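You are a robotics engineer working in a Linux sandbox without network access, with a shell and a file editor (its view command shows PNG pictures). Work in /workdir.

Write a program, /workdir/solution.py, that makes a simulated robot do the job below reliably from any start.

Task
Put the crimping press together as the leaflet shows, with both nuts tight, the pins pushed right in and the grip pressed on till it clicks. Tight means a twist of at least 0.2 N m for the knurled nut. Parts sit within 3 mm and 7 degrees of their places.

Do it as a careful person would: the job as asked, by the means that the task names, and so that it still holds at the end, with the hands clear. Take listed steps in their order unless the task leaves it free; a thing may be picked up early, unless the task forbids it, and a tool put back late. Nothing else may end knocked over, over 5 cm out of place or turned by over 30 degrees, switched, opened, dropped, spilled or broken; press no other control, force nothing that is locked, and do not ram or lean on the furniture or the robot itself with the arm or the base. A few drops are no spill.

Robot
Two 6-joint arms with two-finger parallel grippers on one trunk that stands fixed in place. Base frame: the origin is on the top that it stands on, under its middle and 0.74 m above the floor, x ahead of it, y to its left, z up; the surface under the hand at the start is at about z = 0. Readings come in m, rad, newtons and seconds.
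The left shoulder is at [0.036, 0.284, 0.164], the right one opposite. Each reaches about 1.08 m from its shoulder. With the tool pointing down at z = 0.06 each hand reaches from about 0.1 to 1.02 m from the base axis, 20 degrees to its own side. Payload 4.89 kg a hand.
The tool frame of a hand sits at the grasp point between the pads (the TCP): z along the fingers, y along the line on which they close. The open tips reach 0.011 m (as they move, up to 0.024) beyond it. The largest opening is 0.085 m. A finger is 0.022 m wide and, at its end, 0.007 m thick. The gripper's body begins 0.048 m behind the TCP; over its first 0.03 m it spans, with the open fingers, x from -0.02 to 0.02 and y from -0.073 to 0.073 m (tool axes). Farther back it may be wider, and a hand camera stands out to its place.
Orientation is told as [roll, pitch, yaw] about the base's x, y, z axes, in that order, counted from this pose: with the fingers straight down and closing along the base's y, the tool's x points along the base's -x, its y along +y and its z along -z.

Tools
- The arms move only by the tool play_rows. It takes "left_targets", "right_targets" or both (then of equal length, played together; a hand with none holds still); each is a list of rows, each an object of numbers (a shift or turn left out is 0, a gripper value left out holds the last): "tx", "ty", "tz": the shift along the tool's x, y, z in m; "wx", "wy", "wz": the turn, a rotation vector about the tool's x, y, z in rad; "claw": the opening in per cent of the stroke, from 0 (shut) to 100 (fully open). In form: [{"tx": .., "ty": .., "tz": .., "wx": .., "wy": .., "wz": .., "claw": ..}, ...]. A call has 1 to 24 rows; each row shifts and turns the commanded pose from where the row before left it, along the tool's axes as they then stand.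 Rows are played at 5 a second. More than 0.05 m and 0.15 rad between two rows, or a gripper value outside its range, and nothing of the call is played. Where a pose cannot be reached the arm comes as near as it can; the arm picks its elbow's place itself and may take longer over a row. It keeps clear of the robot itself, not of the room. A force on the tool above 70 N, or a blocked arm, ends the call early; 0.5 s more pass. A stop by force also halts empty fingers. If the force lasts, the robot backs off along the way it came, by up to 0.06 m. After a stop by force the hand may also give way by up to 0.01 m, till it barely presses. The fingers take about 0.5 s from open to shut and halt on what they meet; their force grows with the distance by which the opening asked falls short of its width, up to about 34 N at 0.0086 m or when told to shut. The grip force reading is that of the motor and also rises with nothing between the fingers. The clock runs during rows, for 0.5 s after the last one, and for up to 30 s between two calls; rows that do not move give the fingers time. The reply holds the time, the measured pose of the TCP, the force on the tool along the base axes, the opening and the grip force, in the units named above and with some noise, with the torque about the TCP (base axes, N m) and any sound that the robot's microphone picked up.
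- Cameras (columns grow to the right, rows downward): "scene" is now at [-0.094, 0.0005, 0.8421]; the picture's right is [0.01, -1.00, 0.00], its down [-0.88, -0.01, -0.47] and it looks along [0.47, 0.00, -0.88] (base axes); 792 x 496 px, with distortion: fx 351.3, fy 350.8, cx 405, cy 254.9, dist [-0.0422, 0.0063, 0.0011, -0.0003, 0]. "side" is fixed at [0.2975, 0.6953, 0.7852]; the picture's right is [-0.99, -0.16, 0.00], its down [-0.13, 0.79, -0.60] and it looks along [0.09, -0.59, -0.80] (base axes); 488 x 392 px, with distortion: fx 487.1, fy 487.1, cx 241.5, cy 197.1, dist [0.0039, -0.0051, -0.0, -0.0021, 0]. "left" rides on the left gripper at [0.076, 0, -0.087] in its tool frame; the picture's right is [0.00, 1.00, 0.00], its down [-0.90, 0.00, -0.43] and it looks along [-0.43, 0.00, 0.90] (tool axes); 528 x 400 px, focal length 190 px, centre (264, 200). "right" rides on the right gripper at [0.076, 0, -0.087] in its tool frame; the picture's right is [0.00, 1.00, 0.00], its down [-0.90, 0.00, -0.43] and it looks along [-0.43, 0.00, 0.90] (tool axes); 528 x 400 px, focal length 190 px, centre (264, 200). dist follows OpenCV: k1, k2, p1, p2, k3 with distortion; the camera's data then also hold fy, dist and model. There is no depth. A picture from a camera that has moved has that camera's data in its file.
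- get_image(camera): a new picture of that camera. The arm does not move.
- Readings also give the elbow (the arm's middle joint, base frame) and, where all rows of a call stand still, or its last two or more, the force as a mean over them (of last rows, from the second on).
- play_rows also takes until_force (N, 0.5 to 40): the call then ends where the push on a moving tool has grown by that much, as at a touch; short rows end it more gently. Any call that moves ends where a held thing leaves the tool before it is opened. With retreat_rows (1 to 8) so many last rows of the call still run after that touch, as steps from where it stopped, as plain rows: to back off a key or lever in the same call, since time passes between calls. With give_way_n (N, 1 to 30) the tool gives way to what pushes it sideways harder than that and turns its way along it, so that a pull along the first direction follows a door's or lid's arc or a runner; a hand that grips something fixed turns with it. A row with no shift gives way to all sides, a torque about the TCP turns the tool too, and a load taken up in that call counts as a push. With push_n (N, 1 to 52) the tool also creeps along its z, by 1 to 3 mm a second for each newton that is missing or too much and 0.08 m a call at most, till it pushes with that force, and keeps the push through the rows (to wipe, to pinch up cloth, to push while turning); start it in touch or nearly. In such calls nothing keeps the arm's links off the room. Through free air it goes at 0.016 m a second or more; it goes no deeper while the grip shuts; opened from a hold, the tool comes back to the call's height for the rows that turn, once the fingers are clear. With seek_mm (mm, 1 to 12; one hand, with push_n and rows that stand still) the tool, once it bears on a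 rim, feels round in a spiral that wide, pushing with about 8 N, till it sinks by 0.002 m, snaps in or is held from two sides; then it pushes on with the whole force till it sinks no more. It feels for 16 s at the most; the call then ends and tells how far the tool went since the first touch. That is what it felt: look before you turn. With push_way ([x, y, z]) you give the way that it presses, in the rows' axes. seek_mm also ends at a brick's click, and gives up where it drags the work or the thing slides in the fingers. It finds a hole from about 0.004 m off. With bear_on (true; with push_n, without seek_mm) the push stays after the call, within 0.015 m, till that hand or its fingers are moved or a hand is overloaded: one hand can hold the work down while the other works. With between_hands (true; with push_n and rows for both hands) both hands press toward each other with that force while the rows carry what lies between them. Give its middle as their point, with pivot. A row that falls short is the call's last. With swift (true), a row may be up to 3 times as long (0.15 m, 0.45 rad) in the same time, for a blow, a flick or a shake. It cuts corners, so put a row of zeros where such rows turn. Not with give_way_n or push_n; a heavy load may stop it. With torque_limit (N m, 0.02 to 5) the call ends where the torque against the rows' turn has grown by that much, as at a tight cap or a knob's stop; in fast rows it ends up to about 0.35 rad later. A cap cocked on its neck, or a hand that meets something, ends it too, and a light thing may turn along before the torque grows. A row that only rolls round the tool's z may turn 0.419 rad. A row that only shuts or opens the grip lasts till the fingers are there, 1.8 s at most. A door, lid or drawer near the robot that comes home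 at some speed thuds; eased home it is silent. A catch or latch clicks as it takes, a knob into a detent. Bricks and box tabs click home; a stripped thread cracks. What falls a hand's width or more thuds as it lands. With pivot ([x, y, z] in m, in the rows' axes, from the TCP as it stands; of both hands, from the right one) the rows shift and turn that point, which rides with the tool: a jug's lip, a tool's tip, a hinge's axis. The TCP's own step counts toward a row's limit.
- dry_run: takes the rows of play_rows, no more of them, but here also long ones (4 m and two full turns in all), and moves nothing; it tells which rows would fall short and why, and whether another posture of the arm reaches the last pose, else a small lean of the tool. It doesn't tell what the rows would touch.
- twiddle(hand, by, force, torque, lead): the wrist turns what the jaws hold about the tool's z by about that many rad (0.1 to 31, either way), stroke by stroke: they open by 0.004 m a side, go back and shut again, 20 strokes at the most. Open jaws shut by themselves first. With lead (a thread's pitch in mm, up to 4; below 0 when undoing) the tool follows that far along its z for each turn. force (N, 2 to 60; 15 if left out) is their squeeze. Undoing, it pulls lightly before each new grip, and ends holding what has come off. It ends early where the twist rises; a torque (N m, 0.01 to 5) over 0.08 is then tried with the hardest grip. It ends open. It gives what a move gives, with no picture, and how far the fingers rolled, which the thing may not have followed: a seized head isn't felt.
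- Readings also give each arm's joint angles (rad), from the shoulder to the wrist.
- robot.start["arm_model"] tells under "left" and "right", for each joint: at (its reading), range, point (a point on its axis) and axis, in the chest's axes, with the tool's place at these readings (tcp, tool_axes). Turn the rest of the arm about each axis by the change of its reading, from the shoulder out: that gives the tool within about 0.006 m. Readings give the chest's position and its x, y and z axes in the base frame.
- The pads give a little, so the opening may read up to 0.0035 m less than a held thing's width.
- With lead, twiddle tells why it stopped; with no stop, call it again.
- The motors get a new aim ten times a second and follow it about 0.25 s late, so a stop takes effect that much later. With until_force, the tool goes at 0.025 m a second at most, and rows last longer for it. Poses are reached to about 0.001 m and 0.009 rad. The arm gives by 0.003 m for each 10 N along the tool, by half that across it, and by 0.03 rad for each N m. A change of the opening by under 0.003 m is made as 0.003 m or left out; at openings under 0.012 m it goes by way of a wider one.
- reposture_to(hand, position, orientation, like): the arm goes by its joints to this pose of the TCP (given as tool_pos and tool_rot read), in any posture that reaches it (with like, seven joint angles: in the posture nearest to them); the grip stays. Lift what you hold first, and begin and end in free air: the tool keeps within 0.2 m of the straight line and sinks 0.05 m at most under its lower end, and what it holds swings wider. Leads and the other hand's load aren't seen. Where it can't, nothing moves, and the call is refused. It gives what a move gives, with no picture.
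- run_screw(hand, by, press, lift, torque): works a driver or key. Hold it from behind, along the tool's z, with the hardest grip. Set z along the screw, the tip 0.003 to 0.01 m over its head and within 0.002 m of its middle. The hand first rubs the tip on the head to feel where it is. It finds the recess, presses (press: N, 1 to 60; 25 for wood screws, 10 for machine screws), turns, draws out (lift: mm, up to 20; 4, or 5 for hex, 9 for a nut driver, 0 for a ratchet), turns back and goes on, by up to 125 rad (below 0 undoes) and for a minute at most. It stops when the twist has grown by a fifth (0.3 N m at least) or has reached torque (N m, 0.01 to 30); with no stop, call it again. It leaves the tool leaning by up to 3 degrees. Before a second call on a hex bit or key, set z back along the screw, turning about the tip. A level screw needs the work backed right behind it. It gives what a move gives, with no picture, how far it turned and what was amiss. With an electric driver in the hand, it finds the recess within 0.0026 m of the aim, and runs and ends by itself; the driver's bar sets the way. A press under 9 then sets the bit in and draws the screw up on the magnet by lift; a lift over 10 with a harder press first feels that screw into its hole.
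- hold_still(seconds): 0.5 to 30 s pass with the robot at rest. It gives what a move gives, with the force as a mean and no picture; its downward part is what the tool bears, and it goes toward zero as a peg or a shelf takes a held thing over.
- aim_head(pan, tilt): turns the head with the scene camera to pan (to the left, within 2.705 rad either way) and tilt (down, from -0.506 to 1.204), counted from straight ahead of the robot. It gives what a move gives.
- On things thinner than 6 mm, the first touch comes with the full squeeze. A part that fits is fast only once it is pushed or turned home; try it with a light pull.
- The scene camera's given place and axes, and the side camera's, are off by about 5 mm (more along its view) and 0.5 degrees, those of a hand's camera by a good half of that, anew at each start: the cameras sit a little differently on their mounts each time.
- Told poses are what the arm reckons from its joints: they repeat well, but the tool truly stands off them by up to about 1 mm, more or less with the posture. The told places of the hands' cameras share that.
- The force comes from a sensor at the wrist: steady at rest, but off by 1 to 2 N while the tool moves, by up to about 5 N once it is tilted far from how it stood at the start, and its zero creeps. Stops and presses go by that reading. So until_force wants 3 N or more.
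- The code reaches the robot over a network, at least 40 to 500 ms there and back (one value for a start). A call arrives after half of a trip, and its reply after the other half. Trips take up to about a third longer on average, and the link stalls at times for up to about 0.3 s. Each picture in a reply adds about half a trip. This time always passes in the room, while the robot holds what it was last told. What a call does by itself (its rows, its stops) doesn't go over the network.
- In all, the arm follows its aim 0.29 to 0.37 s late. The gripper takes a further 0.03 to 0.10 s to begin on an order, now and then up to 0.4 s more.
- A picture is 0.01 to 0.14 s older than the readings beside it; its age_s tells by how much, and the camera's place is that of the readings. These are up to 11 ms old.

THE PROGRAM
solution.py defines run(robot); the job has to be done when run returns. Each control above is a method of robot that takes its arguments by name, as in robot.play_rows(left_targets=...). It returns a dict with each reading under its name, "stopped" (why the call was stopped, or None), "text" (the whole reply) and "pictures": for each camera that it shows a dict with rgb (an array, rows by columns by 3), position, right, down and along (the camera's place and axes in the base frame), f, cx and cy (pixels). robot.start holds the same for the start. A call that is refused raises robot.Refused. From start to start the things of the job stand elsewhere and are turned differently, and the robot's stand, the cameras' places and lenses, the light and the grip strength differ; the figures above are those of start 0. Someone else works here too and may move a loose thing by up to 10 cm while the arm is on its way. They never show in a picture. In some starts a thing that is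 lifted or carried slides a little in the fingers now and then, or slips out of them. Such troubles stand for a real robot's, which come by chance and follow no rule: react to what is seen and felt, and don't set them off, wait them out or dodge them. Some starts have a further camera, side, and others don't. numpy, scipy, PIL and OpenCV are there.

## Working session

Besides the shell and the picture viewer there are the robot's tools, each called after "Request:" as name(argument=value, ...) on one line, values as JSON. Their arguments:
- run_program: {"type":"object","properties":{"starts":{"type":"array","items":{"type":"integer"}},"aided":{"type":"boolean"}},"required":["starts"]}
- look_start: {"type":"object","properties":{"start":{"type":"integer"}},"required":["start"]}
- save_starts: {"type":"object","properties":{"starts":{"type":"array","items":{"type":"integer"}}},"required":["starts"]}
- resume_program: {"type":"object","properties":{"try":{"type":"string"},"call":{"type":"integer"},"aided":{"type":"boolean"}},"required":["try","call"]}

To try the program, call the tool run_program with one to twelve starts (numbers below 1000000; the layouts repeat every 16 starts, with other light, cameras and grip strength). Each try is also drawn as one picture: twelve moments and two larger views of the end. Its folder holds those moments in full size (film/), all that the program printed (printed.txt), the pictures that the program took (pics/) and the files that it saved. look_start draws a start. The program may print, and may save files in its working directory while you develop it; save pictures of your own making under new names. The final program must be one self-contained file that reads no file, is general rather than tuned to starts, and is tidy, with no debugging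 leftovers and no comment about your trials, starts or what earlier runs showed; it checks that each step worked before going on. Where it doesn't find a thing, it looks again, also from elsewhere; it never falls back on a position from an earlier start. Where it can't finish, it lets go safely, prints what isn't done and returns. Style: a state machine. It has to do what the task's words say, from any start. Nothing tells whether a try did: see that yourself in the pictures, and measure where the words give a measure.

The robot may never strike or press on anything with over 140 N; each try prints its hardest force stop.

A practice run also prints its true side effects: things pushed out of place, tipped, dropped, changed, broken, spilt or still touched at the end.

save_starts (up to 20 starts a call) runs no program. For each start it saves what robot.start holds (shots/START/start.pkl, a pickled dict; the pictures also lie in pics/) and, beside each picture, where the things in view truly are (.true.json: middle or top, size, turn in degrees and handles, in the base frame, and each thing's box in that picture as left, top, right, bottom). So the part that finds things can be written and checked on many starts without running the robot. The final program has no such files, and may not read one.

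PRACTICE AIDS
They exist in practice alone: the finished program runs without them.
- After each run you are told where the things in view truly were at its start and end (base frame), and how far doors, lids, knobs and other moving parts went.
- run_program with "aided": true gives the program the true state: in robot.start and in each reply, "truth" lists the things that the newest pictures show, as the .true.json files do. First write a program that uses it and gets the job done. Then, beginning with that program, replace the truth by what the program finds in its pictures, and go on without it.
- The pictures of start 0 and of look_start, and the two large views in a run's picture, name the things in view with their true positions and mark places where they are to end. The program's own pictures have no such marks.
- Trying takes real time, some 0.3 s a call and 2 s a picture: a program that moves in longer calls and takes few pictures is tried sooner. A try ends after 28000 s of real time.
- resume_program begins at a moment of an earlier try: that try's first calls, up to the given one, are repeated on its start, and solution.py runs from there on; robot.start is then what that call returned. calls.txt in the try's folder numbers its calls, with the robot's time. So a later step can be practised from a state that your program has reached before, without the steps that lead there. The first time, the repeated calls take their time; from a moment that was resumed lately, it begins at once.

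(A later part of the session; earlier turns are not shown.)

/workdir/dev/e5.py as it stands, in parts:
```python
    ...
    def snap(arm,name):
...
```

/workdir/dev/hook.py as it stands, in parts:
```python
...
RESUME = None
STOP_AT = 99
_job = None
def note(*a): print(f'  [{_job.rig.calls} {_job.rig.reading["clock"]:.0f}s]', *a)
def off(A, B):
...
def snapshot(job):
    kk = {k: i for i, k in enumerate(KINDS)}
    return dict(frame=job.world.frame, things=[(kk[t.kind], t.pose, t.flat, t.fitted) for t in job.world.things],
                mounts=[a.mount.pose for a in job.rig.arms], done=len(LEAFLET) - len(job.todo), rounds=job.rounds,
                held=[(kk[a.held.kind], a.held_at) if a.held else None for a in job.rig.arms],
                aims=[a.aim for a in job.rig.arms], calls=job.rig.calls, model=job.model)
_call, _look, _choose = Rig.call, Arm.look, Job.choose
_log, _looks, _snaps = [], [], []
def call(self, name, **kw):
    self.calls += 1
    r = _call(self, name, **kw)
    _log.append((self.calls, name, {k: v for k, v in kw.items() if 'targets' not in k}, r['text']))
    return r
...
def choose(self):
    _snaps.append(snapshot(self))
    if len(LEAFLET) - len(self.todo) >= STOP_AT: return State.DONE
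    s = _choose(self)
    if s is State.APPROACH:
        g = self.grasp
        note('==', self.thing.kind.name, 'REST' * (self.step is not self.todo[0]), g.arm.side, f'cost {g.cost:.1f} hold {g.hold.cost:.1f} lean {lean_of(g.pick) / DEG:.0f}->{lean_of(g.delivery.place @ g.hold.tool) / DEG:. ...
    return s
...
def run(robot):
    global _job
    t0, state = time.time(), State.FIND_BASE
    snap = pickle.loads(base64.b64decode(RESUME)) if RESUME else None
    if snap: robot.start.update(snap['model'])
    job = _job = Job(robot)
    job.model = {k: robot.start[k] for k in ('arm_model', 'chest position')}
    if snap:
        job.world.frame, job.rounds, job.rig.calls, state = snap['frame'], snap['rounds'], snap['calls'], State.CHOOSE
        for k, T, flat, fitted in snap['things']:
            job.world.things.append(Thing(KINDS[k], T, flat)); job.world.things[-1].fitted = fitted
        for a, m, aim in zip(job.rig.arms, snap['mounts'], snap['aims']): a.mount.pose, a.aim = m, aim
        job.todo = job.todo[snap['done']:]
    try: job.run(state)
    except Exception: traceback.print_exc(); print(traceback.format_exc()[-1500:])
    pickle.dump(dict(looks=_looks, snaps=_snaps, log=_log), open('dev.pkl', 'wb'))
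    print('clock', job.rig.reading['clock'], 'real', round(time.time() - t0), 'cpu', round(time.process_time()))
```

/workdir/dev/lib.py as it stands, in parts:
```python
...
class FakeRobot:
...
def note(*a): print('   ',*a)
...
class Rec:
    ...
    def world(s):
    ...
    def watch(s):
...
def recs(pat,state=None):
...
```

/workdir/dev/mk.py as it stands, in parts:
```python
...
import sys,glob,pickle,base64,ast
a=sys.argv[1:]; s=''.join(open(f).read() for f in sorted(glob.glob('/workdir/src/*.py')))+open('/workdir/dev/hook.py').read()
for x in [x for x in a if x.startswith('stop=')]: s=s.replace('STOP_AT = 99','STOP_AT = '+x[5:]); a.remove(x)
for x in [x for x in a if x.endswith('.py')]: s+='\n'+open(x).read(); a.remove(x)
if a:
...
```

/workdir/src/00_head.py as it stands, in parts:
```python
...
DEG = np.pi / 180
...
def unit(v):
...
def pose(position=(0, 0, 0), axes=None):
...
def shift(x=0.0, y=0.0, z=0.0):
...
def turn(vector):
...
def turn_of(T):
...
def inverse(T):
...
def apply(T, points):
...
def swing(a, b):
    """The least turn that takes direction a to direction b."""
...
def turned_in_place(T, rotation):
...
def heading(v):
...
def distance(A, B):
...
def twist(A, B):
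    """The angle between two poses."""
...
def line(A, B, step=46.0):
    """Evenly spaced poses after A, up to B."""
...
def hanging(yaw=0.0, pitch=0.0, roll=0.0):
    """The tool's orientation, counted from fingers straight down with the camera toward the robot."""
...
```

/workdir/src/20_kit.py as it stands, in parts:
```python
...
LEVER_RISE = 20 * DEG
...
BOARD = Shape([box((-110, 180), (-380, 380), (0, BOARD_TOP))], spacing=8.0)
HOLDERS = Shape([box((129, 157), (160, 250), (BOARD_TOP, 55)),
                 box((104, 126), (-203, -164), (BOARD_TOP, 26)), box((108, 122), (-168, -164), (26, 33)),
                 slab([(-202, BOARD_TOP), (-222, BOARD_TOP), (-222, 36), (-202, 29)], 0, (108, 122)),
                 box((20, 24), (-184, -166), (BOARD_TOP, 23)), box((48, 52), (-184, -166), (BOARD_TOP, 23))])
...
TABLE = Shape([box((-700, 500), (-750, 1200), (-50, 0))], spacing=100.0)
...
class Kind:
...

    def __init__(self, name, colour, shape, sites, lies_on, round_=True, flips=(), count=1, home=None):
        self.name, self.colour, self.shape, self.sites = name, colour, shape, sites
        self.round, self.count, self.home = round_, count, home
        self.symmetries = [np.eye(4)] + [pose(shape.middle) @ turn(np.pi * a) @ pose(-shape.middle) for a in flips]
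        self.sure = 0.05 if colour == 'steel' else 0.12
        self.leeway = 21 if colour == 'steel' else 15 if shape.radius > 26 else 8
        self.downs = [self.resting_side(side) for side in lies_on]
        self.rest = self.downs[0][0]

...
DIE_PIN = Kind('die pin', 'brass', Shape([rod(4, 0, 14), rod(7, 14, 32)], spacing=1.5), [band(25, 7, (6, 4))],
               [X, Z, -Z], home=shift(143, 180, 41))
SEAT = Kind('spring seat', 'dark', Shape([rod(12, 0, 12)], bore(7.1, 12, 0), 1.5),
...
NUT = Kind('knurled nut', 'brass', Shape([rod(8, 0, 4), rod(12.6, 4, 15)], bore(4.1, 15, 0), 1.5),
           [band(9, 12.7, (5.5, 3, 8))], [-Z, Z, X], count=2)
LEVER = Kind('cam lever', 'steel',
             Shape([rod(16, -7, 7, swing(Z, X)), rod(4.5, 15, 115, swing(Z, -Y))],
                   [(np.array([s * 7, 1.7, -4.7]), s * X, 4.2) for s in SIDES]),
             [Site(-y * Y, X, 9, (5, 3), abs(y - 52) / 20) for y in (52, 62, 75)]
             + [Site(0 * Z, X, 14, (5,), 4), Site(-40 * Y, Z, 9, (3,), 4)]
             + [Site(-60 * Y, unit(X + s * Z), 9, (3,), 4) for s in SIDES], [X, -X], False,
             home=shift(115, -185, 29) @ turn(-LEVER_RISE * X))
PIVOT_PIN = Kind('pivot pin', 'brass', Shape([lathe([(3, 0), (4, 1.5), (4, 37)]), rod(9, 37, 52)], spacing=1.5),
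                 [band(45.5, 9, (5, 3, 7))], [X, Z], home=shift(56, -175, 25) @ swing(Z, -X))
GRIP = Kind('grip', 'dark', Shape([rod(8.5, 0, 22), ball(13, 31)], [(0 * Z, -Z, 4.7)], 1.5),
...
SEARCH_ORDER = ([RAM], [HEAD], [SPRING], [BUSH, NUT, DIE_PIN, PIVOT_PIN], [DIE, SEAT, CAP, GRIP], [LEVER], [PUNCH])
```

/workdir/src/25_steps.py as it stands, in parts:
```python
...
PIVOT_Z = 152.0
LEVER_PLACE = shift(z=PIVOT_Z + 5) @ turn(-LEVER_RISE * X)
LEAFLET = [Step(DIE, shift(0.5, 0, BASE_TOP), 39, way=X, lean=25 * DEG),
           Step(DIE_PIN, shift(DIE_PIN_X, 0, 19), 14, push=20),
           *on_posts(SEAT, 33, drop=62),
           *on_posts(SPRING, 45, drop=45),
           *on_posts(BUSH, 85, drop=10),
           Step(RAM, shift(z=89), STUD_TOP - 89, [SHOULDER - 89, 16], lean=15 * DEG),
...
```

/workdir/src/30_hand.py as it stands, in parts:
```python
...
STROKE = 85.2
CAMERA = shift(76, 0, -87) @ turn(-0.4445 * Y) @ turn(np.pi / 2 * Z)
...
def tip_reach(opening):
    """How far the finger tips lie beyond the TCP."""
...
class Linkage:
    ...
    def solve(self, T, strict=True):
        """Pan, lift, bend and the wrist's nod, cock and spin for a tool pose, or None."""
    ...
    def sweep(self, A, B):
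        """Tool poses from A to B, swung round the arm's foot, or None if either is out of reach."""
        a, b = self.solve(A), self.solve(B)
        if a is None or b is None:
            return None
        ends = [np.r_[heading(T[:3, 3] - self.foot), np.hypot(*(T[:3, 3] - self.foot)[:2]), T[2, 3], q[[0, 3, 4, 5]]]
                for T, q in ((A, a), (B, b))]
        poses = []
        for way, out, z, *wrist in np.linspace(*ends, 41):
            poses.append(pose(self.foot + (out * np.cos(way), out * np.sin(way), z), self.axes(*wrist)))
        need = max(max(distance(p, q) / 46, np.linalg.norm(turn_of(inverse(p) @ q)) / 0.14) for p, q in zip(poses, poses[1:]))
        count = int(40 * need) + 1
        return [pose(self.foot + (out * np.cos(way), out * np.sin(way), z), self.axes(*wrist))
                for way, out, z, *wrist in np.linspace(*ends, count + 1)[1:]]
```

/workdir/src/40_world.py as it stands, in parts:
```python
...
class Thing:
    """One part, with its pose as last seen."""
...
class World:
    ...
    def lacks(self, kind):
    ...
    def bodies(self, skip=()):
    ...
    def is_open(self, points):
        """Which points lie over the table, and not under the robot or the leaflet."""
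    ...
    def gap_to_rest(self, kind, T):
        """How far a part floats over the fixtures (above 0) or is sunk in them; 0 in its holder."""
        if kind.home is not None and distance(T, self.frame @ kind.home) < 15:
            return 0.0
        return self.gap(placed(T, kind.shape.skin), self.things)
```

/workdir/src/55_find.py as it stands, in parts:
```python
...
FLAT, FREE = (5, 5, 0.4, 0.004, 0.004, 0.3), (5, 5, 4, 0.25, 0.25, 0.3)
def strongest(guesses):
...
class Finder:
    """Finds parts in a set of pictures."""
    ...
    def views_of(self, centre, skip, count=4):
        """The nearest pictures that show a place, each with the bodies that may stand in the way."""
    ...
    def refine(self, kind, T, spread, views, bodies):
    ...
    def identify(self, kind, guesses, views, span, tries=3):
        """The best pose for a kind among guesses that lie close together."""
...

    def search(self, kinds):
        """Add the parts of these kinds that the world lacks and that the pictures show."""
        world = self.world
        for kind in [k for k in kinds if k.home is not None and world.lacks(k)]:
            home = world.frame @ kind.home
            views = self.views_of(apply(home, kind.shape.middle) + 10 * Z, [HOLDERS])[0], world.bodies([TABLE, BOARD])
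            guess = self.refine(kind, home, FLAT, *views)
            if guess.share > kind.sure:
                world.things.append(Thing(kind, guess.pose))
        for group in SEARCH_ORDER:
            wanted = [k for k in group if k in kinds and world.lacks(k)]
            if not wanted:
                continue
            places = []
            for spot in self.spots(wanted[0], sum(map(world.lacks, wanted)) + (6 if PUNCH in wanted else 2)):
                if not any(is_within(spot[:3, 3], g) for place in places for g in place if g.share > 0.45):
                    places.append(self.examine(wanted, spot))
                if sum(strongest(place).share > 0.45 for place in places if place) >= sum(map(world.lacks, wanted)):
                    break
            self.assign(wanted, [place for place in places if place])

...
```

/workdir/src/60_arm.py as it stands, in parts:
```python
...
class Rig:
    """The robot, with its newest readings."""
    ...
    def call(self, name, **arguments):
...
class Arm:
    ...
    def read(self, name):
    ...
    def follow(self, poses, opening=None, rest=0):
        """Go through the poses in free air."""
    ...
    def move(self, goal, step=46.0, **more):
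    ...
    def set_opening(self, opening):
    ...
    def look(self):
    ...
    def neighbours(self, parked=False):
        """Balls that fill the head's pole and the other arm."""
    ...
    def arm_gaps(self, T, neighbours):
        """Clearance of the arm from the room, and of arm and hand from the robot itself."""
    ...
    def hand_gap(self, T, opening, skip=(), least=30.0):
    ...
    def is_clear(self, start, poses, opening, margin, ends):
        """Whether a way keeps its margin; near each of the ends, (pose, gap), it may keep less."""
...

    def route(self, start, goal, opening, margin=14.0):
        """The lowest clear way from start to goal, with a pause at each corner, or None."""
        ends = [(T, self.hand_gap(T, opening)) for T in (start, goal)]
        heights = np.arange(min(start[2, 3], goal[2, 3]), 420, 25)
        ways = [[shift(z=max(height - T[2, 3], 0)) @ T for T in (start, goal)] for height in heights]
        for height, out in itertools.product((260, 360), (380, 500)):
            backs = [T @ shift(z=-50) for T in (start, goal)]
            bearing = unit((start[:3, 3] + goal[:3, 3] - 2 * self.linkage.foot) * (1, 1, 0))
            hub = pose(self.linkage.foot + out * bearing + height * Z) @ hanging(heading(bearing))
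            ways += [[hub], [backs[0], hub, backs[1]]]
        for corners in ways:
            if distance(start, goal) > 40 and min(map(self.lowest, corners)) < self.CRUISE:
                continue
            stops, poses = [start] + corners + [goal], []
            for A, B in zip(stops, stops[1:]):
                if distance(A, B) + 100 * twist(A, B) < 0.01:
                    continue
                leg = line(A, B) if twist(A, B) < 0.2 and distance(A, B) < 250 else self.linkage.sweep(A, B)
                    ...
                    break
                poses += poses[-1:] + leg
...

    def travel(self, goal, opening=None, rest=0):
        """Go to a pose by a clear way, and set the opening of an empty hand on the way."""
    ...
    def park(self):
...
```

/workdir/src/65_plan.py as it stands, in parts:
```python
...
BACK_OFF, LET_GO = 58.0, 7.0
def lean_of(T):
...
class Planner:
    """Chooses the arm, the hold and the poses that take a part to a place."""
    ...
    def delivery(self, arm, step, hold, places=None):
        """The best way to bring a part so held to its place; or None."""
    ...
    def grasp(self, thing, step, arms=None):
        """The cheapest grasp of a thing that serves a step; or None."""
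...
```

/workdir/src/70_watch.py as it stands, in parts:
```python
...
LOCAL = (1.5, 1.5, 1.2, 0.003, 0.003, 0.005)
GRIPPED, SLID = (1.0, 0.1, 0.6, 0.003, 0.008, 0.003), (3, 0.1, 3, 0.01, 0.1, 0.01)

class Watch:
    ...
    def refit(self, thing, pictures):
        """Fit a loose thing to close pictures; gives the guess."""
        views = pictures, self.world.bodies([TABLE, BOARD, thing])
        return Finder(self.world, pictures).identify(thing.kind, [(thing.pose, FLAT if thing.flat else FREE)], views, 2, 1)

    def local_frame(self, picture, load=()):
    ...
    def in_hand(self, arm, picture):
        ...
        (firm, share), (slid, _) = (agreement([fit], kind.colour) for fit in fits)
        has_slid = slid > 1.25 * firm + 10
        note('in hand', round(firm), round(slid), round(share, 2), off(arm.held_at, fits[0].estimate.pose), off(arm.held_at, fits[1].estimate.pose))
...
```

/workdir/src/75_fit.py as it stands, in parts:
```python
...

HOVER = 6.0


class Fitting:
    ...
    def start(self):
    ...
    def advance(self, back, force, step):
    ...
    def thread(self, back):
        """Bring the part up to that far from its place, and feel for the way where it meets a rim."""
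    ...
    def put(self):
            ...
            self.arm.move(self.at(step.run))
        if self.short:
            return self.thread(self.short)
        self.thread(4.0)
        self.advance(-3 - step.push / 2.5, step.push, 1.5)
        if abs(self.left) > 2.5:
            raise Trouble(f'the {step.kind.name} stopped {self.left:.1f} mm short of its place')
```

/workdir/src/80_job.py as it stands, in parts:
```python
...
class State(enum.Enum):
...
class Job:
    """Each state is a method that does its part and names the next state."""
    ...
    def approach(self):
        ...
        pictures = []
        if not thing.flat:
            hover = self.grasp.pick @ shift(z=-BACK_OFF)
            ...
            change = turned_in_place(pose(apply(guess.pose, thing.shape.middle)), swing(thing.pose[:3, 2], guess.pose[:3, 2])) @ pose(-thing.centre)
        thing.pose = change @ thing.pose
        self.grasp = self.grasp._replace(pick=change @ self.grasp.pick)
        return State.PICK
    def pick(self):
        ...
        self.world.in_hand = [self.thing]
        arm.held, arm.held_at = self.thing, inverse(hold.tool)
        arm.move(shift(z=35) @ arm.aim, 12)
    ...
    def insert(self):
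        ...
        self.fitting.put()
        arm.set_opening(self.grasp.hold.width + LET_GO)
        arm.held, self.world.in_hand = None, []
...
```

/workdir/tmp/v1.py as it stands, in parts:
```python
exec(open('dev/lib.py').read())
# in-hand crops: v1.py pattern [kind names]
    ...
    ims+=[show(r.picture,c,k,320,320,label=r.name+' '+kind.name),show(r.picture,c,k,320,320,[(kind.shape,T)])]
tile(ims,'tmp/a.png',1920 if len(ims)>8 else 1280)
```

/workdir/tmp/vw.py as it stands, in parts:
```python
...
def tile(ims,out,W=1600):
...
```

```bash
cd /workdir && python3 - <<'EOF'
p='src/20_kit.py'; s=open(p).read()
s=s.replace("count=1, home=None):","count=1, homes=()):").replace("self.round, self.count, self.home = round_, count, home","self.round, self.count, self.homes = round_, count, homes")
s=s.replace("home=shift(143, 180, 41))","homes=[shift(143, 180, 41)])")
s=s.replace("home=shift(115, -185, 29) @ turn(-LEVER_RISE * X))","homes=[shift(115, -185, 29) @ turn(-LEVER_RISE * X)])")
s=s.replace("[X, Z], home=shift(56, -175, 25) @ swing(Z, -X))","[X, Z],\n                 homes=[shift(56, -175, 25) @ swing(Z, -X), shift(51, -175, 34.5) @ turn(-107 * DEG * Y)])")
open(p,'w').write(s)
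p='src/40_world.py'; s=open(p).read()
s=s.replace("if kind.home is not None and distance(T, self.frame @ kind.home) < 15:","if any(distance(T, self.frame @ home) < 15 for home in kind.homes):")
open(p,'w').write(s)
p='src/55_find.py'; s=open(p).read()
old=s[s.index("        for kind in [k for k in kinds if k.home"):s.index("        for group in SEARCH_ORDER")]
new='''        for kind in [k for k in kinds if k.homes and world.lacks(k)]:
            guess = self.at_home(kind)
            if guess.share > kind.sure:
                world.things.append(Thing(kind, guess.pose, guess.flat))
'''
s=s.replace(old,new)
s=s.replace('''    def search(self, kinds):''','''    def at_home(self, kind, skip=()):
        """The best pose for a part in its holder, where it may also have tipped."""
        homes = [self.world.frame @ home for home in kind.homes]
        views = (self.views_of(apply(homes[0], kind.shape.middle) + 10 * Z, [HOLDERS, *skip])[0],
                 self.world.bodies([TABLE, BOARD, *skip]))
        return strongest(self.refine(kind, home, FREE if k else FLAT, *views) for k, home in enumerate(homes))

    def search(self, kinds):''')
open(p,'w').write(s)
p='src/70_watch.py'; s=open(p).read()
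s=s.replace('''        return Finder(self.world, pictures).identify(thing.kind, [(thing.pose, FLAT if thing.flat else FREE)], views, 2, 1)
''','''        finder = Finder(self.world, pictures)
        guesses = [finder.identify(thing.kind, [(thing.pose, FLAT if thing.flat else FREE)], views, 2, 1)]
        if len(thing.kind.homes) > 1:
            guesses.append(finder.at_home(thing.kind, [thing]))
        return strongest(guesses)
''')
open(p,'w').write(s)
p='src/75_fit.py'; s=open(p).read()
s=s.replace('''        if self.short:
            return self.thread(self.short)
''','''        if self.short:
            return self.thread(self.short)
        if step.kind is NUT:
            return self.screw_on()
''')
s+='''
    def screw_on(self):
        """Set a nut on the start of the thread, take it anew right over its axis, and run it down tight."""
        arm = self.arm
        self.thread(THREAD + 2)
        self.advance(0, 4.0, 1.5)
        nut = arm.pose @ arm.held_at
        arm.set_opening(arm.opening + 8)
        over = turned_in_place(pose(nut[:3, 3] + (6 + tip_reach(26)) * Z, arm.aim[:3, :3]), swing(arm.aim[:3, 2], -Z))
        arm.move(over, 3, rest=1)
        spin, rolled = arm.read('joint angles')[-1], 0.0
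        for _ in range(6):
            reply = arm.rig.call('twiddle', hand=arm.side, by=31.0, force=15, torque=NUT_TORQUE, lead=PITCH)
            arm.aim = arm.pose
            note('twiddle', off(over, arm.pose), [l for l in reply['text'].split('\\n') if not l.startswith(('left', 'right', 'chest', 'head'))], reply['stopped'], list(reply))
            if 'torque asked' in reply['text']:
                break
        back = spin - arm.read('joint angles')[-1]
        arm.follow([arm.aim @ turn(share * back * Z) for share in np.linspace(0, 1, int(abs(back) / 0.4) + 2)[1:]])
'''
s=s.replace("HOVER = 6.0","HOVER = 6.0\nTHREAD, PITCH, NUT_TORQUE = 7.0, 1.25, 0.4")
open(p,'w').write(s)
p='src/80_job.py'; s=open(p).read()
s=s.replace("        if not thing.flat:","        if not thing.flat or thing.kind is PIVOT_PIN:")
s=s.replace("        arm.set_opening(self.grasp.hold.width + LET_GO)","        arm.set_opening(max(arm.opening, self.grasp.hold.width + LET_GO))")
s=s.replace('''        thing.pose = change @ thing.pose
''','''        thing.pose, thing.flat = change @ thing.pose, guess.flat
        if twist(change, np.eye(4)) > 4 * DEG:
            self.grasp = self.planner.grasp(thing, self.step, [arm])
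            arm.travel(self.grasp.pick @ shift(z=-BACK_OFF), self.grasp.opening)
            return State.PICK
''')
s=s.replace("arm.held, arm.held_at = self.thing, inverse(hold.tool)","""seen = inverse(arm.pose) @ pick
        arm.held, arm.held_at = self.thing, shift(seen[0, 3], 0, seen[2, 3]) @ turn(turn_of(seen) * Y) @ inverse(hold.tool)""")
open(p,'w').write(s)
p='src/70_watch.py'; s=open(p).read()
s=s.replace("GRIPPED, SLID = (1.0, 0.1, 0.6, 0.003, 0.008, 0.003)","GRIPPED, SLID = (0.3, 0.1, 0.05, 0.003, 0.003, 0.003)")
open(p,'w').write(s)
EOF
grep -n "\.home\b" src/*.py; dev/mk.py 007_start5 12; python3 -c "
import pickle; d=pickle.load(open('shots/5/start.pkl','rb')); print(list(d))"
```

```text
/workdir/runs/007_start5 call 245
1768 lines
['stopped', 'text', 'clock', 'left_tool_pos', 'left_tool_rot', 'left_wrist_force', 'left_wrist_torque', 'left_opening', 'left_grasp_force', 'left_joint angles', 'left_elbow', 'right_tool_pos', 'right_tool_rot', 'right_wrist_force', 'right_wrist_torque', 'right_opening', 'right_grasp_force', 'right_joint angles', 'right_elbow', 'chest position', 'chest axes', 'head pan, tilt', 'pictures', 'arm_model']
```

Request:
resume_program(try="007_start5", call=245)

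```text
start 5: the program ran to its end; ended at 1082 s after 72 calls; force stops 0; side effects: hp pivot is still touched; picture: runs/009_start5/film.png
truly, at the start (base frame, m): anvil die middle [0.275, 0.205, 0.02], turned -179.0 degrees; die pin middle [0.463, 0.215, 0.057], turned -90.0 degrees; spring seat middle [0.211, 0.008, 0.015], turned 168.0 degrees; return spring middle [0.235, 0.055, 0.029], turned 1.0 degrees; guide bush middle [0.491, 0.168, 0.019], turned 37.0 degrees; spring seat middle [0.423, 0.3, 0.015], turned 160.0 degrees; return spring middle [0.228, 0.135, 0.029], turned 123.0 degrees; guide bush middle [0.389, 0.18, 0.019], turned 42.0 degrees; ram plate middle [0.3, 0.403, 0.017], turned -49.0 degrees; crimping punch middle [0.199, 0.251, 0.025], turned 69.0 degrees; thrust cap middle [0.27, -0.272, 0.025], turned 25.0 degrees; press head middle [0.45, 0.035, 0.029], turned -90.0 degrees; cam lever middle [0.435, -0.196, 0.047], turned -90.0 degrees; pivot pin middle [0.35, -0.14, 0.025], turned -90.0 degrees; knurled nut middle [0.309, -0.097, 0.017], turned 107.0 degrees; knurled nut middle [0.245, -0.17, 0.017], turned 145.0 degrees
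truly, at the end (base frame, m): anvil die middle [0.32, 0.035, 0.044], turned -90.0 degrees; die pin middle [0.294, 0.035, 0.035], turned -77.0 degrees; spring seat middle [0.32, 0.111, 0.039], turned -174.0 degrees; return spring middle [0.319, -0.04, 0.065], turned 37.0 degrees; guide bush middle [0.319, -0.041, 0.094], turned 55.0 degrees; spring seat middle [0.32, -0.041, 0.039], turned 171.0 degrees; return spring middle [0.319, 0.11, 0.065], turned 145.0 degrees; ram plate middle [0.319, 0.036, 0.097], turned -90.0 degrees; thrust cap middle [0.319, 0.035, 0.124], turned 11.0 degrees; press head middle [0.32, 0.035, 0.145], turned -90.0 degrees; cam lever middle [0.319, -0.011, 0.173], turned -90.0 degrees; pivot pin middle [0.344, -0.14, 0.062], turned -91.0 degrees; knurled nut middle [0.32, 0.111, 0.146], turned 140.0 degrees; knurled nut middle [0.319, -0.041, 0.146], turned 86.0 degrees; lever grip middle [0.386, -0.231, 0.021], turned -6.0 degrees; press base middle [0.312, 0.035, 0.082], turned -90.0 degrees
'clock: 953.5', 'fingers rolled: 12.584', 'strokes: 7'] None ['stopped', 'text', 'clock', 'left_tool_pos', 'left_tool_rot', 'left_wrist_force', 'left_mean force', 'left_wrist_torque', 'left_opening', 'left_grasp_force', 'left_joint angles', 'left_elbow', 'right_tool_pos', 'right_tool_rot', 'right_wrist_force', 'right_mean force', 'right_wrist_torque', 'right_opening', 'right_grasp_force', 'right_joint angles', 'right_elbow', 'chest position', 'chest axes', 'head pan, tilt', 'fingers rolled', 'strokes', 'pictures']
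  [288 1031s] twiddle <[ 0.69 -0.31  9.59] [    7    -2 -2221]> ['clock: 1030.9', 'fingers rolled: 7.714', 'strokes: 9', 'stopped: the twist at the wrist rose to the torque asked for'] the twist at the wrist rose to the torque asked for ['stopped', 'text', 'clock', 'left_tool_pos', 'left_tool_rot', 'left_wrist_force', 'left_mean force', 'left_wrist_torque', 'left_opening', 'left_grasp_force', 'left_joint angles', 'left_elbow', 'right_tool_pos', 'right_tool_rot', 'right_wrist_force', 'right_mean force', 'right_wrist_torque', 'right_opening', 'right_grasp_force', 'right_joint angles', 'right_elbow', 'chest position', 'chest axes', 'head pan, tilt', 'fingers rolled', 'strokes', 'pictures']
  [292 1036s] check -1.0 <[ 0.01 -0.29 -0.94] [ 0 -1  0]> [107.18   0.64]
the knurled nut is in
  [292 1036s] == cam lever  right cost 3.8 hold 0.0 lean 0->0 short 0.0 [ 436. -197.   45.]
  [294 1042s] refit 58 0.2 [-0.33  0.45 -0.04] 0.2
  [297 1047s] grip 8.9 9 <[-0.01 -0.72 -0.38] [-2  1 -7]> [-2.2 -0.1  1. ] 35.3
  [300 1052s] in hand 60 74 0.23 <[-0.11  0.44  0.21] [1 0 4]> <[-0.22 -1.11  7.45] [43  0  5]>
  [300 1052s] frame 0.33 [-0.51  0.26 -0.21] [ 0.95  0.62 -1.4 ]
  [302 1054s] advance 28 left 28.22 <[ 0.39 -0.84  0.  ] [-1  3  0]> [-0.4 -0.5 -0.6] [ 0.02 -0.04  0.01]
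  [303 1056s] advance 21 left 21.82 <[ 0.5  -0.54  0.  ] [2 0 4]> [ 1.5 -0.4  3.1] [ 0.15 -0.2  -0.12]
  [304 1058s] advance 4.0 left 4.42 <[ 0.2  -0.14  0.  ] [-1  3  0]> [0.  0.  0.3] [-0.03 -0.01  0.02]
  [305 1060s] advance -5.4 left -1.68 <[-0.59  0.16 -0.  ] [-1  1  0]> [0.1 1.2 2.1] [-0.03 -0.01  0.04]
  [308 1063s] check 3.0 <[ 0.22 -1.34  2.75] [-2 -2 -2]> [111.57   0.36]
the cam lever is in
  [308 1063s] == pivot pin  right cost 3.6 hold 1.4 lean 0->0 short 0.0 [ 351. -141.   25.]
  [312 1072s] refit 144 0.37 [-7.09  0.74 11.04] 19.8
  [316 1081s] grip 18.0 18 <[-0.26 -0.58  0.18] [2 0 2]> [-1.  -0.1  1.4] 34.6
ALIGN: no clear way for the right hand
clock 1082.1 real 1894 cpu 14
```

```bash
cd /workdir; cut -c1-170 runs/009_start5/printed.txt | head -32; cat > tmp/v2.py <<'EOF'
exec(open('dev/lib.py').read())
R=recs('009_start5'); ims=[]
for r in R[-5:]:
    p=r.picture; ims.append(cv2.resize(p.rgb[::-1,::-1,::-1],None,fx=1.2,fy=1.2)); cv2.putText(ims[-1],r.name+r.state,(5,15),0,.5,(0,0,255))
tile(ims,'tmp/a.png',1920)
EOF
python3 tmp/v2.py
```

```text
  [245 463s] == knurled nut  right cost 4.5 hold 1.4 lean 0->0 short 0.0 [309. -97.  17.]
  [248 471s] refit 115 0.66 [-0.16 -0.35 -0.13] 1.6
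  [251 476s] grip 25.2 25.4 <[-0.35  0.22 -0.  ] [1 0 2]> [-0.2 -0.7  1.2] 34.9
  [254 482s] in hand 134 155 0.6 <[ 0.01 -0.02 -0.  ] [0 1 0]> <[ 0.89  0.02 -1.86] [ 1 49  0]>
  [254 482s] frame 0.29 [ 0.23 -0.66 -0.04] [1.02 2.63 1.49]
  [256 485s] advance 21.0 left 20.82 <[-0.69 -0.42  0.  ] [ 2 -5 -1]> [ 0.5 -0.1  0.5] [0.   0.08 0.03]
  [257 487s] advance 14.0 left 15.02 <[-0.11  0.38 -0.  ] [ 0 -3 -1]> [-1.6  1.   2.5] [ 0.06 -0.02  0.02]
  [258 489s] advance 9.0 left 8.32 <[ 0.18  0.28 -0.  ] [-2 -1 -1]> [-1.7  1.8 -0.9] [ 0.06 -0.01  0.01]
  [259 490s] advance 0 left 8.32 <[ 0.18  0.28 -0.  ] [ 0 -1 -1]> [-0.9  0.2  1. ] [0.04 0.02 0.02]
  [262 556s] twiddle <[0.45 0.63 3.06] [   5  -19 1735]> ['clock: 556.3', 'fingers rolled: 17.453', 'strokes: 7'] None ['stopped', 'text', 'clock', 'left_tool_pos', 'left
  [263 620s] twiddle <[0.36 0.33 7.06] [   3  -14 1726]> ['clock: 620.1', 'fingers rolled: 15.708', 'strokes: 6'] None ['stopped', 'text', 'clock', 'left_tool_pos', 'left
  [264 683s] twiddle <[0.16 0.13 8.76] [   26     6 -2180]> ['clock: 682.6', 'fingers rolled: 8.325', 'strokes: 7'] None ['stopped', 'text', 'clock', 'left_tool_pos', 'le
  [265 730s] twiddle <[0.65 0.84 9.76] [   26    10 -2087]> ['clock: 730.4', 'fingers rolled: 5.166', 'strokes: 6', 'stopped: the twist at the wrist rose to the torque as
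  [269 736s] check 0.0 <[-0.11  0.21 -0.53] [-1  1  0]> [100.02   0.6 ]
the knurled nut is in
  [269 736s] == knurled nut  right cost 1.6 hold 0.0 lean 0->0 short 0.0 [ 245. -170.   16.]
  [271 740s] refit 110 0.65 [ 0.28  0.16 -0.24] 0.5
  [274 745s] grip 26.0 25.4 <[-0.34 -0.13  0.13] [ 2  0 -1]> [-0.6 -0.4  0.6] 35.2
  [277 750s] in hand 136 151 0.59 <[ 0.06  0.01 -0.  ] [0 1 0]> <[ 0.11 -0.04 -0.7 ] [-4 55  1]>
  [277 750s] frame 0.32 [ 0.33  0.26 -0.  ] [-1.95  3.71  1.53]
  [279 754s] advance 21.0 left 20.9 <[ 0.31 -0.43 -0.  ] [ 0 -1 -2]> [-1.4 -0.5  0.9] [ 0.05 -0.19  0.02]
  [280 755s] advance 14.0 left 13.51 <[ 0.19 -0.41 -0.  ] [ 0  1 -2]> [-0.9 -0.2  0.1] [ 0.01 -0.11  0.02]
  [281 757s] advance 9.0 left 8.7 <[ 0.27 -0.6  -0.  ] [ 0 -1 -2]> [-0.2 -0.2  1.5] [ 0.03 -0.02  0.03]
  [282 758s] advance 0 left 7.61 <[ 0.27 -0.39 -0.  ] [-2 -1 -2]> [-0.3 -0.6  1.2] [ 0.08 -0.05  0.03]
  [285 825s] twiddle <[0.19 0.39 2.69] [ -15    8 1913]> ['clock: 825.1', 'fingers rolled: 17.628', 'strokes: 7'] None ['stopped', 'text', 'clock', 'left_tool_pos', 'left
  [286 888s] twiddle <[ 1.09 -0.5   4.89] [ -22   -7 1907]> ['clock: 887.5', 'fingers rolled: 15.708', 'strokes: 6'] None ['stopped', 'text', 'clock', 'left_tool_pos', 'l
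  [287 954s] twiddle <[0.79 0.19 7.29] [ -18   -9 2039]> ['clock: 953.5', 'fingers rolled: 12.584', 'strokes: 7'] None ['stopped', 'text', 'clock', 'left_tool_pos', 'left
  [288 1031s] twiddle <[ 0.69 -0.31  9.59] [    7    -2 -2221]> ['clock: 1030.9', 'fingers rolled: 7.714', 'strokes: 9', 'stopped: the twist at the wrist rose to the torq
  [292 1036s] check -1.0 <[ 0.01 -0.29 -0.94] [ 0 -1  0]> [107.18   0.64]
the knurled nut is in
  [292 1036s] == cam lever  right cost 3.8 hold 0.0 lean 0->0 short 0.0 [ 436. -197.   45.]
  [294 1042s] refit 58 0.2 [-0.33  0.45 -0.04] 0.2
```

View /workdir/tmp/a.png

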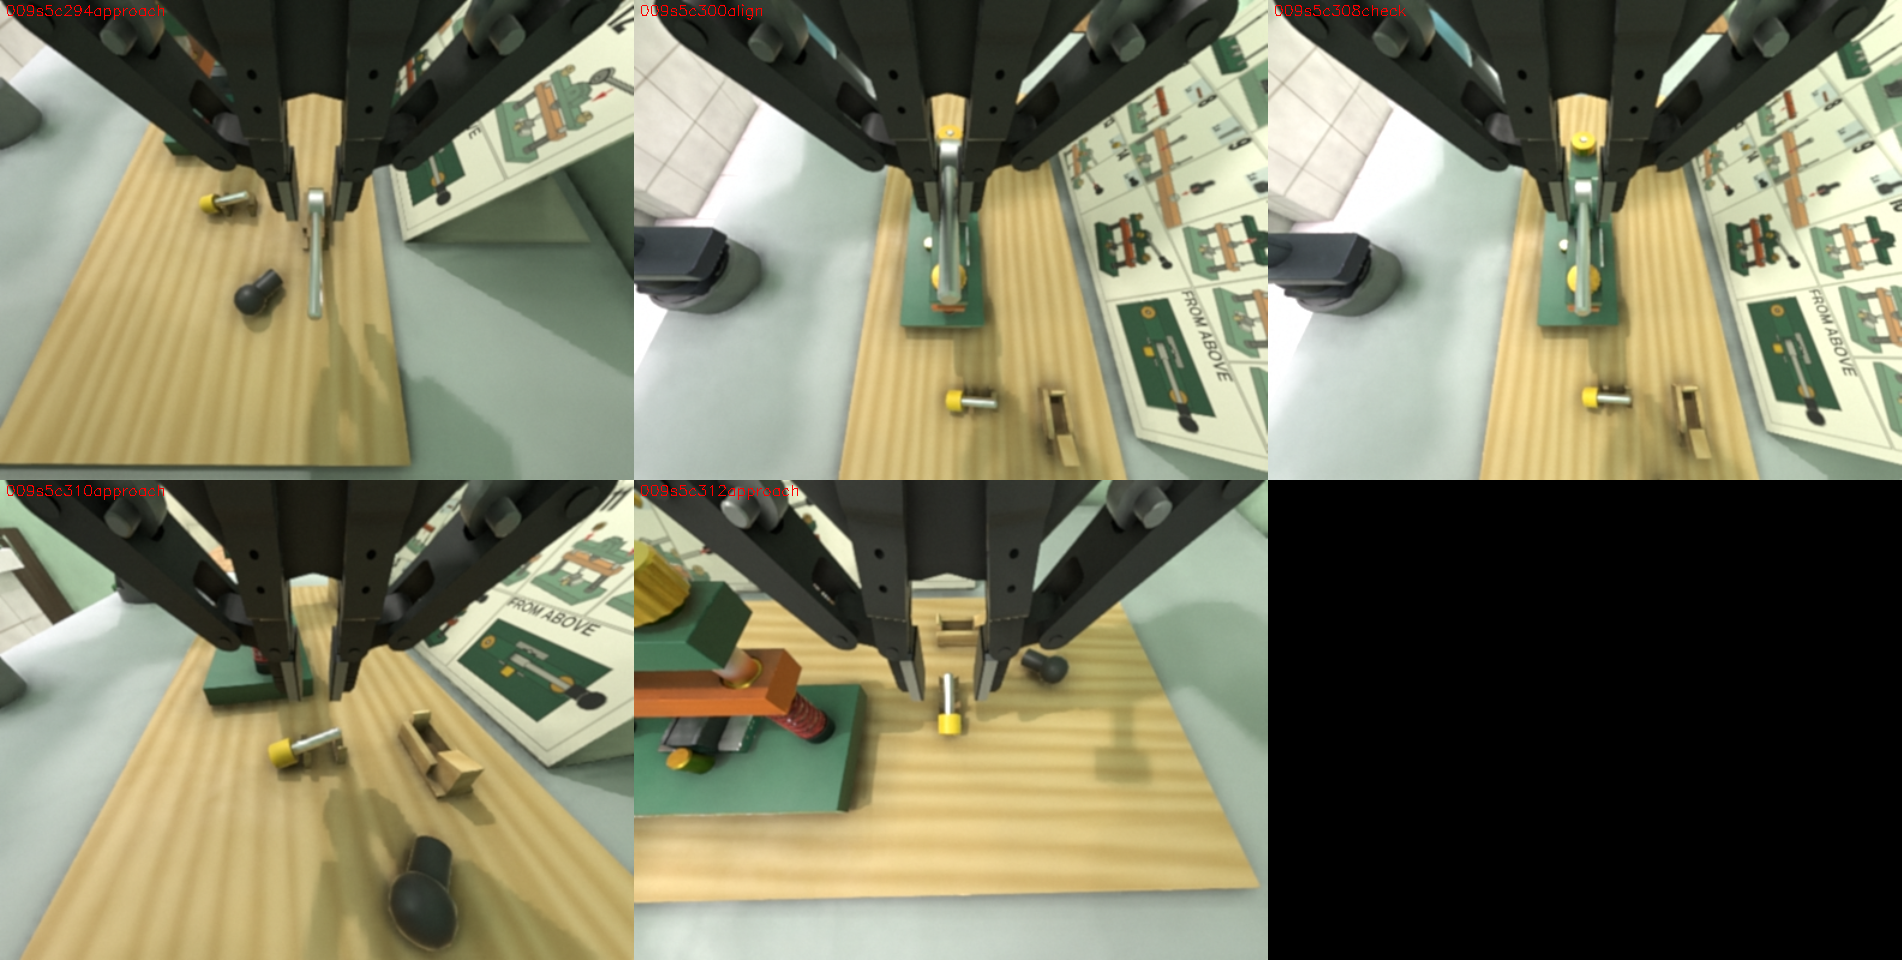

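```bash
cd /workdir && python3 - <<'EOF'
p='dev/hook.py'; s=open(p).read()
s=s.replace('''    r = _call(self, name, **kw)
    _log.append((self.calls, name, {k: v for k, v in kw.items() if 'targets' not in k}, r['text']))''','''    t = time.time()
    r = _call(self, name, **kw)
    _log.append((self.calls, name, {k: v for k, v in kw.items() if 'targets' not in k}, r['text'], r.get('clock'), time.time() - t))''')
s=s.replace("        job.todo = job.todo[snap['done']:]\n","        job.todo = job.todo[snap['done']:]\n    job.todo = [s for s in job.todo if s.kind not in SKIP]\n")
s=s.replace("STOP_AT = 99","STOP_AT = 99\nSKIP = []")
s=s.replace("done=len(LEAFLET) - len(job.todo)","done=LEAFLET.index(job.todo[0]) if job.todo else 17").replace("if len(LEAFLET) - len(self.todo) >= STOP_AT","if self.todo and LEAFLET.index(self.todo[0]) >= STOP_AT")
open(p,'w').write(s)
p='dev/mk.py'; s=open(p).read()
s=s.replace("for x in [x for x in a if x.endswith('.py')]","for x in [x for x in a if x.startswith('skip=')]: s=s.replace('SKIP = []','SKIP = ['+x[5:]+']'); a.remove(x)\nfor x in [x for x in a if x.endswith('.py')]")
open(p,'w').write(s)
EOF
cat > tmp/t9.py <<'EOF'
exec(open('dev/lib.py').read())
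r=recs('009_start5')[-1]; rig=Rig(FakeRobot(5)); w=rig.world=r.world; P=Planner(rig); arm=rig.arms[1]
F=w.frame
for x,pitch,yaw in [(-100,-75,0),(-120,-60,0),(-120,-60,25),(-120,-60,-25),(-170,-45,0),(-170,-45,25),(110,-75,180),(130,-60,180),(130,-60,150),(130,-60,120)]:
    T=F@shift(x,0,152)@hanging(yaw*DEG,pitch*DEG)@pose(-CAMERA[:3,3])
    print(x,pitch,yaw,[(a.arm_gaps(T,a.neighbours(True)),a.hand_gap(T,85)) for a in rig.arms])
# why no route for the pin
th=[t for t in w.things if t.kind is PIVOT_PIN][0]
g=r.watch.refit(th,[x.picture for x in recs('009_start5')[-2:]]); print(inverse(F)@g.pose, g.share); th.pose=g.pose
arm.aim=r.l['tool']; g=P.grasp(th,LEAFLET[15],[arm]); print(g.cost,lean_of(g.pick)/DEG,lean_of(g.delivery.place@g.hold.tool)/DEG, g.hold.cost); print(inverse(F)@g.delivery.place@g.hold.tool)
EOF
python3 tmp/t9.py
```

```text
-100 -75 0 [((30.0, np.float64(21.030608084566424)), np.float64(11.262503273446704)), ((30.0, np.float64(8.990137573269365)), np.float64(11.262503273446704))]
-120 -60 0 [((30.0, np.float64(37.76421008063497)), np.float64(-3.282087823587406)), ((30.0, np.float64(23.35395662421557)), np.float64(-3.282087823587406))]
-120 -60 25 [((30.0, np.float64(36.7141098518167)), np.float64(-6.525691698944854)), ((30.0, np.float64(43.095587270731556)), np.float64(-6.525691698944854))]
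-120 -60 -25 [((30.0, np.float64(67.85137613294839)), np.float64(-6.525691698944854)), ((30.0, np.float64(20.878766654356752)), np.float64(-6.525691698944854))]
-170 -45 0 [((30.0, np.float64(33.81628607313806)), np.float64(24.287876046301307)), ((30.0, np.float64(18.143579508856504)), np.float64(24.287876046301307))]
-170 -45 25 [((30.0, np.float64(35.067702225126624)), np.float64(15.157901067771695)), ((30.0, np.float64(29.73503275850632)), np.float64(15.157901067771695))]
110 -75 180 [((-99.0, -99.0), np.float64(9.189376488856784)), ((30.0, np.float64(140.18660939677537)), np.float64(9.189376488856784))]
130 -60 180 [((30.0, np.float64(133.25606959650975)), np.float64(-0.9777445951793222)), ((30.0, np.float64(137.64317531624138)), np.float64(-0.9777445951793222))]
130 -60 150 [((-99.0, -99.0), np.float64(-1.6118552667843105)), ((30.0, np.float64(153.81640009987916)), np.float64(-1.6118552667843105))]
130 -60 120 [((30.0, np.float64(82.31524226902397)), np.float64(16.792103528757067)), ((30.0, np.float64(160.74388438675518)), np.float64(16.792103528757067))]
[[  -0.34    0.01   -0.94   49.67]
 [   0.03    1.     -0.   -175.17]
 [   0.94   -0.03   -0.34   35.9 ]
 [   0.      0.      0.      1.  ]] 0.3727920774917844
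6.362795650439588 9.964909563721998 9.966692882197732 1.375
[[ -0.98   0.    -0.17 -25.99]
 [ -0.     1.     0.    -0.  ]
 [  0.17  -0.    -0.98 171.84]
 [  0.     0.     0.     1.  ]]
```

```bash
cd /workdir && python3 - <<'EOF'
p='src/60_arm.py'; s=open(p).read()
old=s[s.index("    def route(self"):s.index("    def travel(self")]
new='''    def legs(self, stops, opening, margin, ends):
        """The poses of a way through the stops, with a pause at each; None if it is not clear."""
        poses = []
        for A, B in zip(stops, stops[1:]):
            if distance(A, B) + 100 * twist(A, B) > 0.01:
                leg = line(A, B) if twist(A, B) < 0.2 and distance(A, B) < 250 else self.linkage.sweep(A, B)
                if leg is None or not self.is_clear(A, leg, opening, margin, ends):
                    return None
                poses += poses[-1:] + leg
        return poses or stops[-1:]

    def detours(self, start, goal, is_open):
        """Lists of corners between start and goal, the lowest and simplest first."""
        def over(A, B):
            for height in np.arange(min(A[2, 3], B[2, 3]), 420, 25):
                corners = [shift(z=max(height - T[2, 3], 0)) @ T for T in (A, B)]
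                if distance(A, B) < 40 or min(map(self.lowest, corners)) > self.CRUISE:
                    yield corners

        def way_out(T):
            asides = [T, T @ shift(z=-50)] + [pose(d * turn(a * DEG * Z)[:3, 0]) @ T for d in (30, 70) for a in range(0, 360, 45)]
            return next((A for A in asides if is_open([T, A, shift(z=max(300 - A[2, 3], 0)) @ A])), T)

        yield from over(start, goal)
        A, B = way_out(start), way_out(goal)
        if A is not start or B is not goal:
            yield from ([A, *corners, B] for corners in over(A, B))
        bearing = unit((start[:3, 3] + goal[:3, 3] - 2 * self.linkage.foot) * (1, 1, 0))
        for height, out in itertools.product((280, 380), (380, 500)):
            hub = pose(self.linkage.foot + out * bearing + height * Z) @ hanging(heading(bearing))
            yield from ([hub], [start @ shift(z=-50), hub, goal @ shift(z=-50)], [A, shift(z=100) @ A, hub, shift(z=100) @ B, B])

    def route(self, start, goal, opening):
        """A clear way from start to goal, or None."""
        ends = [(T, self.hand_gap(T, opening)) for T in (start, goal)]
        for margin in (14.0, 5.0) if self.linkage.solve(goal) is not None else ():
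            walk = functools.partial(self.legs, opening=opening, margin=margin, ends=ends)
            for corners in self.detours(start, goal, walk):
                poses = walk([start, *corners, goal])
                if poses:
                    return poses
        return None

'''
s=s.replace(old,new); open(p,'w').write(s)
p='src/30_hand.py'; s=open(p).read()
s=s.replace("a, b = self.solve(A), self.solve(B)","a, b = self.solve(A, strict=False), self.solve(B)"); open(p,'w').write(s)
p='src/20_kit.py'; s=open(p).read()
s=s.replace("shift(51, -175, 34.5) @ turn(-107 * DEG * Y)","shift(49.7, -175, 35.9) @ turn(-110 * DEG * Y)"); open(p,'w').write(s)
p='src/25_steps.py'; s=open(p).read()
s=s.replace("LEVER_PLACE = shift(z=PIVOT_Z + 5)","LEVER_PLACE = shift(z=155.4)"); open(p,'w').write(s)
EOF
cat > dev/e7.py <<'EOF'
_check = Job.check
def check(self):
    kind = self.thing.kind
    s = _check(self)
    if kind is LEVER:
        F = self.world.frame
        for i, x, y, z, pitch, yaw in [(1, 115, 0, 152, -75, 180), (1, 130, -60, 152, -60, 130), (1, -170, 0, 152, -45, 0), (0, -105, 0, 152, -75, 0), (0, -105, 0, 162, -75, 0)]:
            arm = self.rig.arms[i]; arm.other.park()
            try:
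                arm.travel(F @ shift(x, y, z) @ hanging(yaw * DEG, pitch * DEG) @ pose(-CAMERA[:3, 3]), STROKE, rest=2); self.watch.look(arm)
            except Trouble as e: print(x, e)
    return s
Job.check = check
EOF
dev/mk.py 007_start5 12 skip=NUT dev/e7.py
```

```text
/workdir/runs/007_start5 call 245
1803 lines
```

Request:
resume_program(try="007_start5", call=245)

```text
start 5: the program ran to its end; ended at 488 s after 14 calls; force stops 0; side effects: hp lever is still touched; picture: runs/010_start5/film.png
truly, at the start (base frame, m): anvil die middle [0.275, 0.205, 0.02], turned -179.0 degrees; die pin middle [0.463, 0.215, 0.057], turned -90.0 degrees; spring seat middle [0.211, 0.008, 0.015], turned 168.0 degrees; return spring middle [0.235, 0.055, 0.029], turned 1.0 degrees; guide bush middle [0.491, 0.168, 0.019], turned 37.0 degrees; spring seat middle [0.423, 0.3, 0.015], turned 160.0 degrees; return spring middle [0.228, 0.135, 0.029], turned 123.0 degrees; guide bush middle [0.389, 0.18, 0.019], turned 42.0 degrees; ram plate middle [0.3, 0.403, 0.017], turned -49.0 degrees; crimping punch middle [0.199, 0.251, 0.025], turned 69.0 degrees; thrust cap middle [0.27, -0.272, 0.025], turned 25.0 degrees; press head middle [0.45, 0.035, 0.029], turned -90.0 degrees; cam lever middle [0.435, -0.196, 0.047], turned -90.0 degrees; pivot pin middle [0.35, -0.14, 0.025], turned -90.0 degrees; knurled nut middle [0.309, -0.097, 0.017], turned 107.0 degrees; knurled nut middle [0.245, -0.17, 0.017], turned 145.0 degrees
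truly, at the end (base frame, m): anvil die middle [0.32, 0.035, 0.044], turned -90.0 degrees; die pin middle [0.294, 0.035, 0.035], turned -77.0 degrees; spring seat middle [0.32, 0.111, 0.039], turned -174.0 degrees; return spring middle [0.319, -0.04, 0.065], turned 37.0 degrees; spring seat middle [0.32, -0.041, 0.039], turned 171.0 degrees; return spring middle [0.319, 0.11, 0.065], turned 145.0 degrees; ram plate middle [0.32, 0.036, 0.097], turned -90.0 degrees; thrust cap middle [0.32, 0.035, 0.124], turned 11.0 degrees; press head middle [0.32, 0.036, 0.145], turned -90.0 degrees; cam lever middle [0.32, -0.011, 0.173], turned -95.0 degrees; pivot pin middle [0.346, -0.14, 0.027], turned -90.0 degrees; knurled nut middle [0.309, -0.097, 0.017], turned 107.0 degrees; knurled nut middle [0.245, -0.17, 0.017], turned 145.0 degrees; lever grip middle [0.386, -0.231, 0.021], turned -6.0 degrees; press base middle [0.312, 0.035, 0.082], turned -90.0 degrees; press board middle [0.355, 0.035, 0.028], turned -90.0 degrees
  [245 463s] == cam lever  right cost 3.8 hold 0.0 lean 0->0 short 0.0 [ 436. -197.   45.]
  [248 470s] refit 73 0.25 [-0.55  0.14 -0.22] 0.6
  [251 476s] grip 8.9 9 <[ 0.37 -0.56 -0.35] [ 0 -1  4]> [-0.1 -0.3  0.5] 34.9
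  [254 480s] in hand 64 102 0.25 <[0.01 0.41 0.05] [-2  0  1]> <[-0.05 -2.11  5.33] [4 5 2]>
  [254 480s] frame 0.31 [-0.07  0.22 -0.25] [ 5.93 -0.05  0.18]
  [256 483s] advance 28 left 28.07 <[-0.38  0.01 -0.  ] [-4 -2  0]> [ 0.4 -0.6 -1.1] [ 0.02 -0.02  0.01]
  [257 485s] advance 21 left 20.87 <[-0.55 -0.39  0.  ] [-6 -4  0]> [-0.9 -0.6 -0.3] [ 0.03 -0.15  0.01]
  [258 486s] advance 4.0 left 5.17 <[-0.26 -0.48  0.  ] [-6 -4 -1]> [-0.5 -1.3  1. ] [ 0.03 -0.01  0.04]
  [259 488s] advance -5.4 left 5.17 <[-0.26 -0.48  0.  ] [-6 -4 -1]> [ 0.2 -0.8  1.5] [0.06 0.04 0.07]
INSERT: the cam lever stopped 5.2 mm short of its place
clock 487.5 real 72 cpu 3
```

```bash
cd /workdir && sed -i 's/has_slid = slid > 1.25 \* firm + 10/has_slid = False/' src/70_watch.py && dev/mk.py 007_start5 12 skip=NUT dev/e7.py
```

```text
/workdir/runs/007_start5 call 245
1803 lines
```

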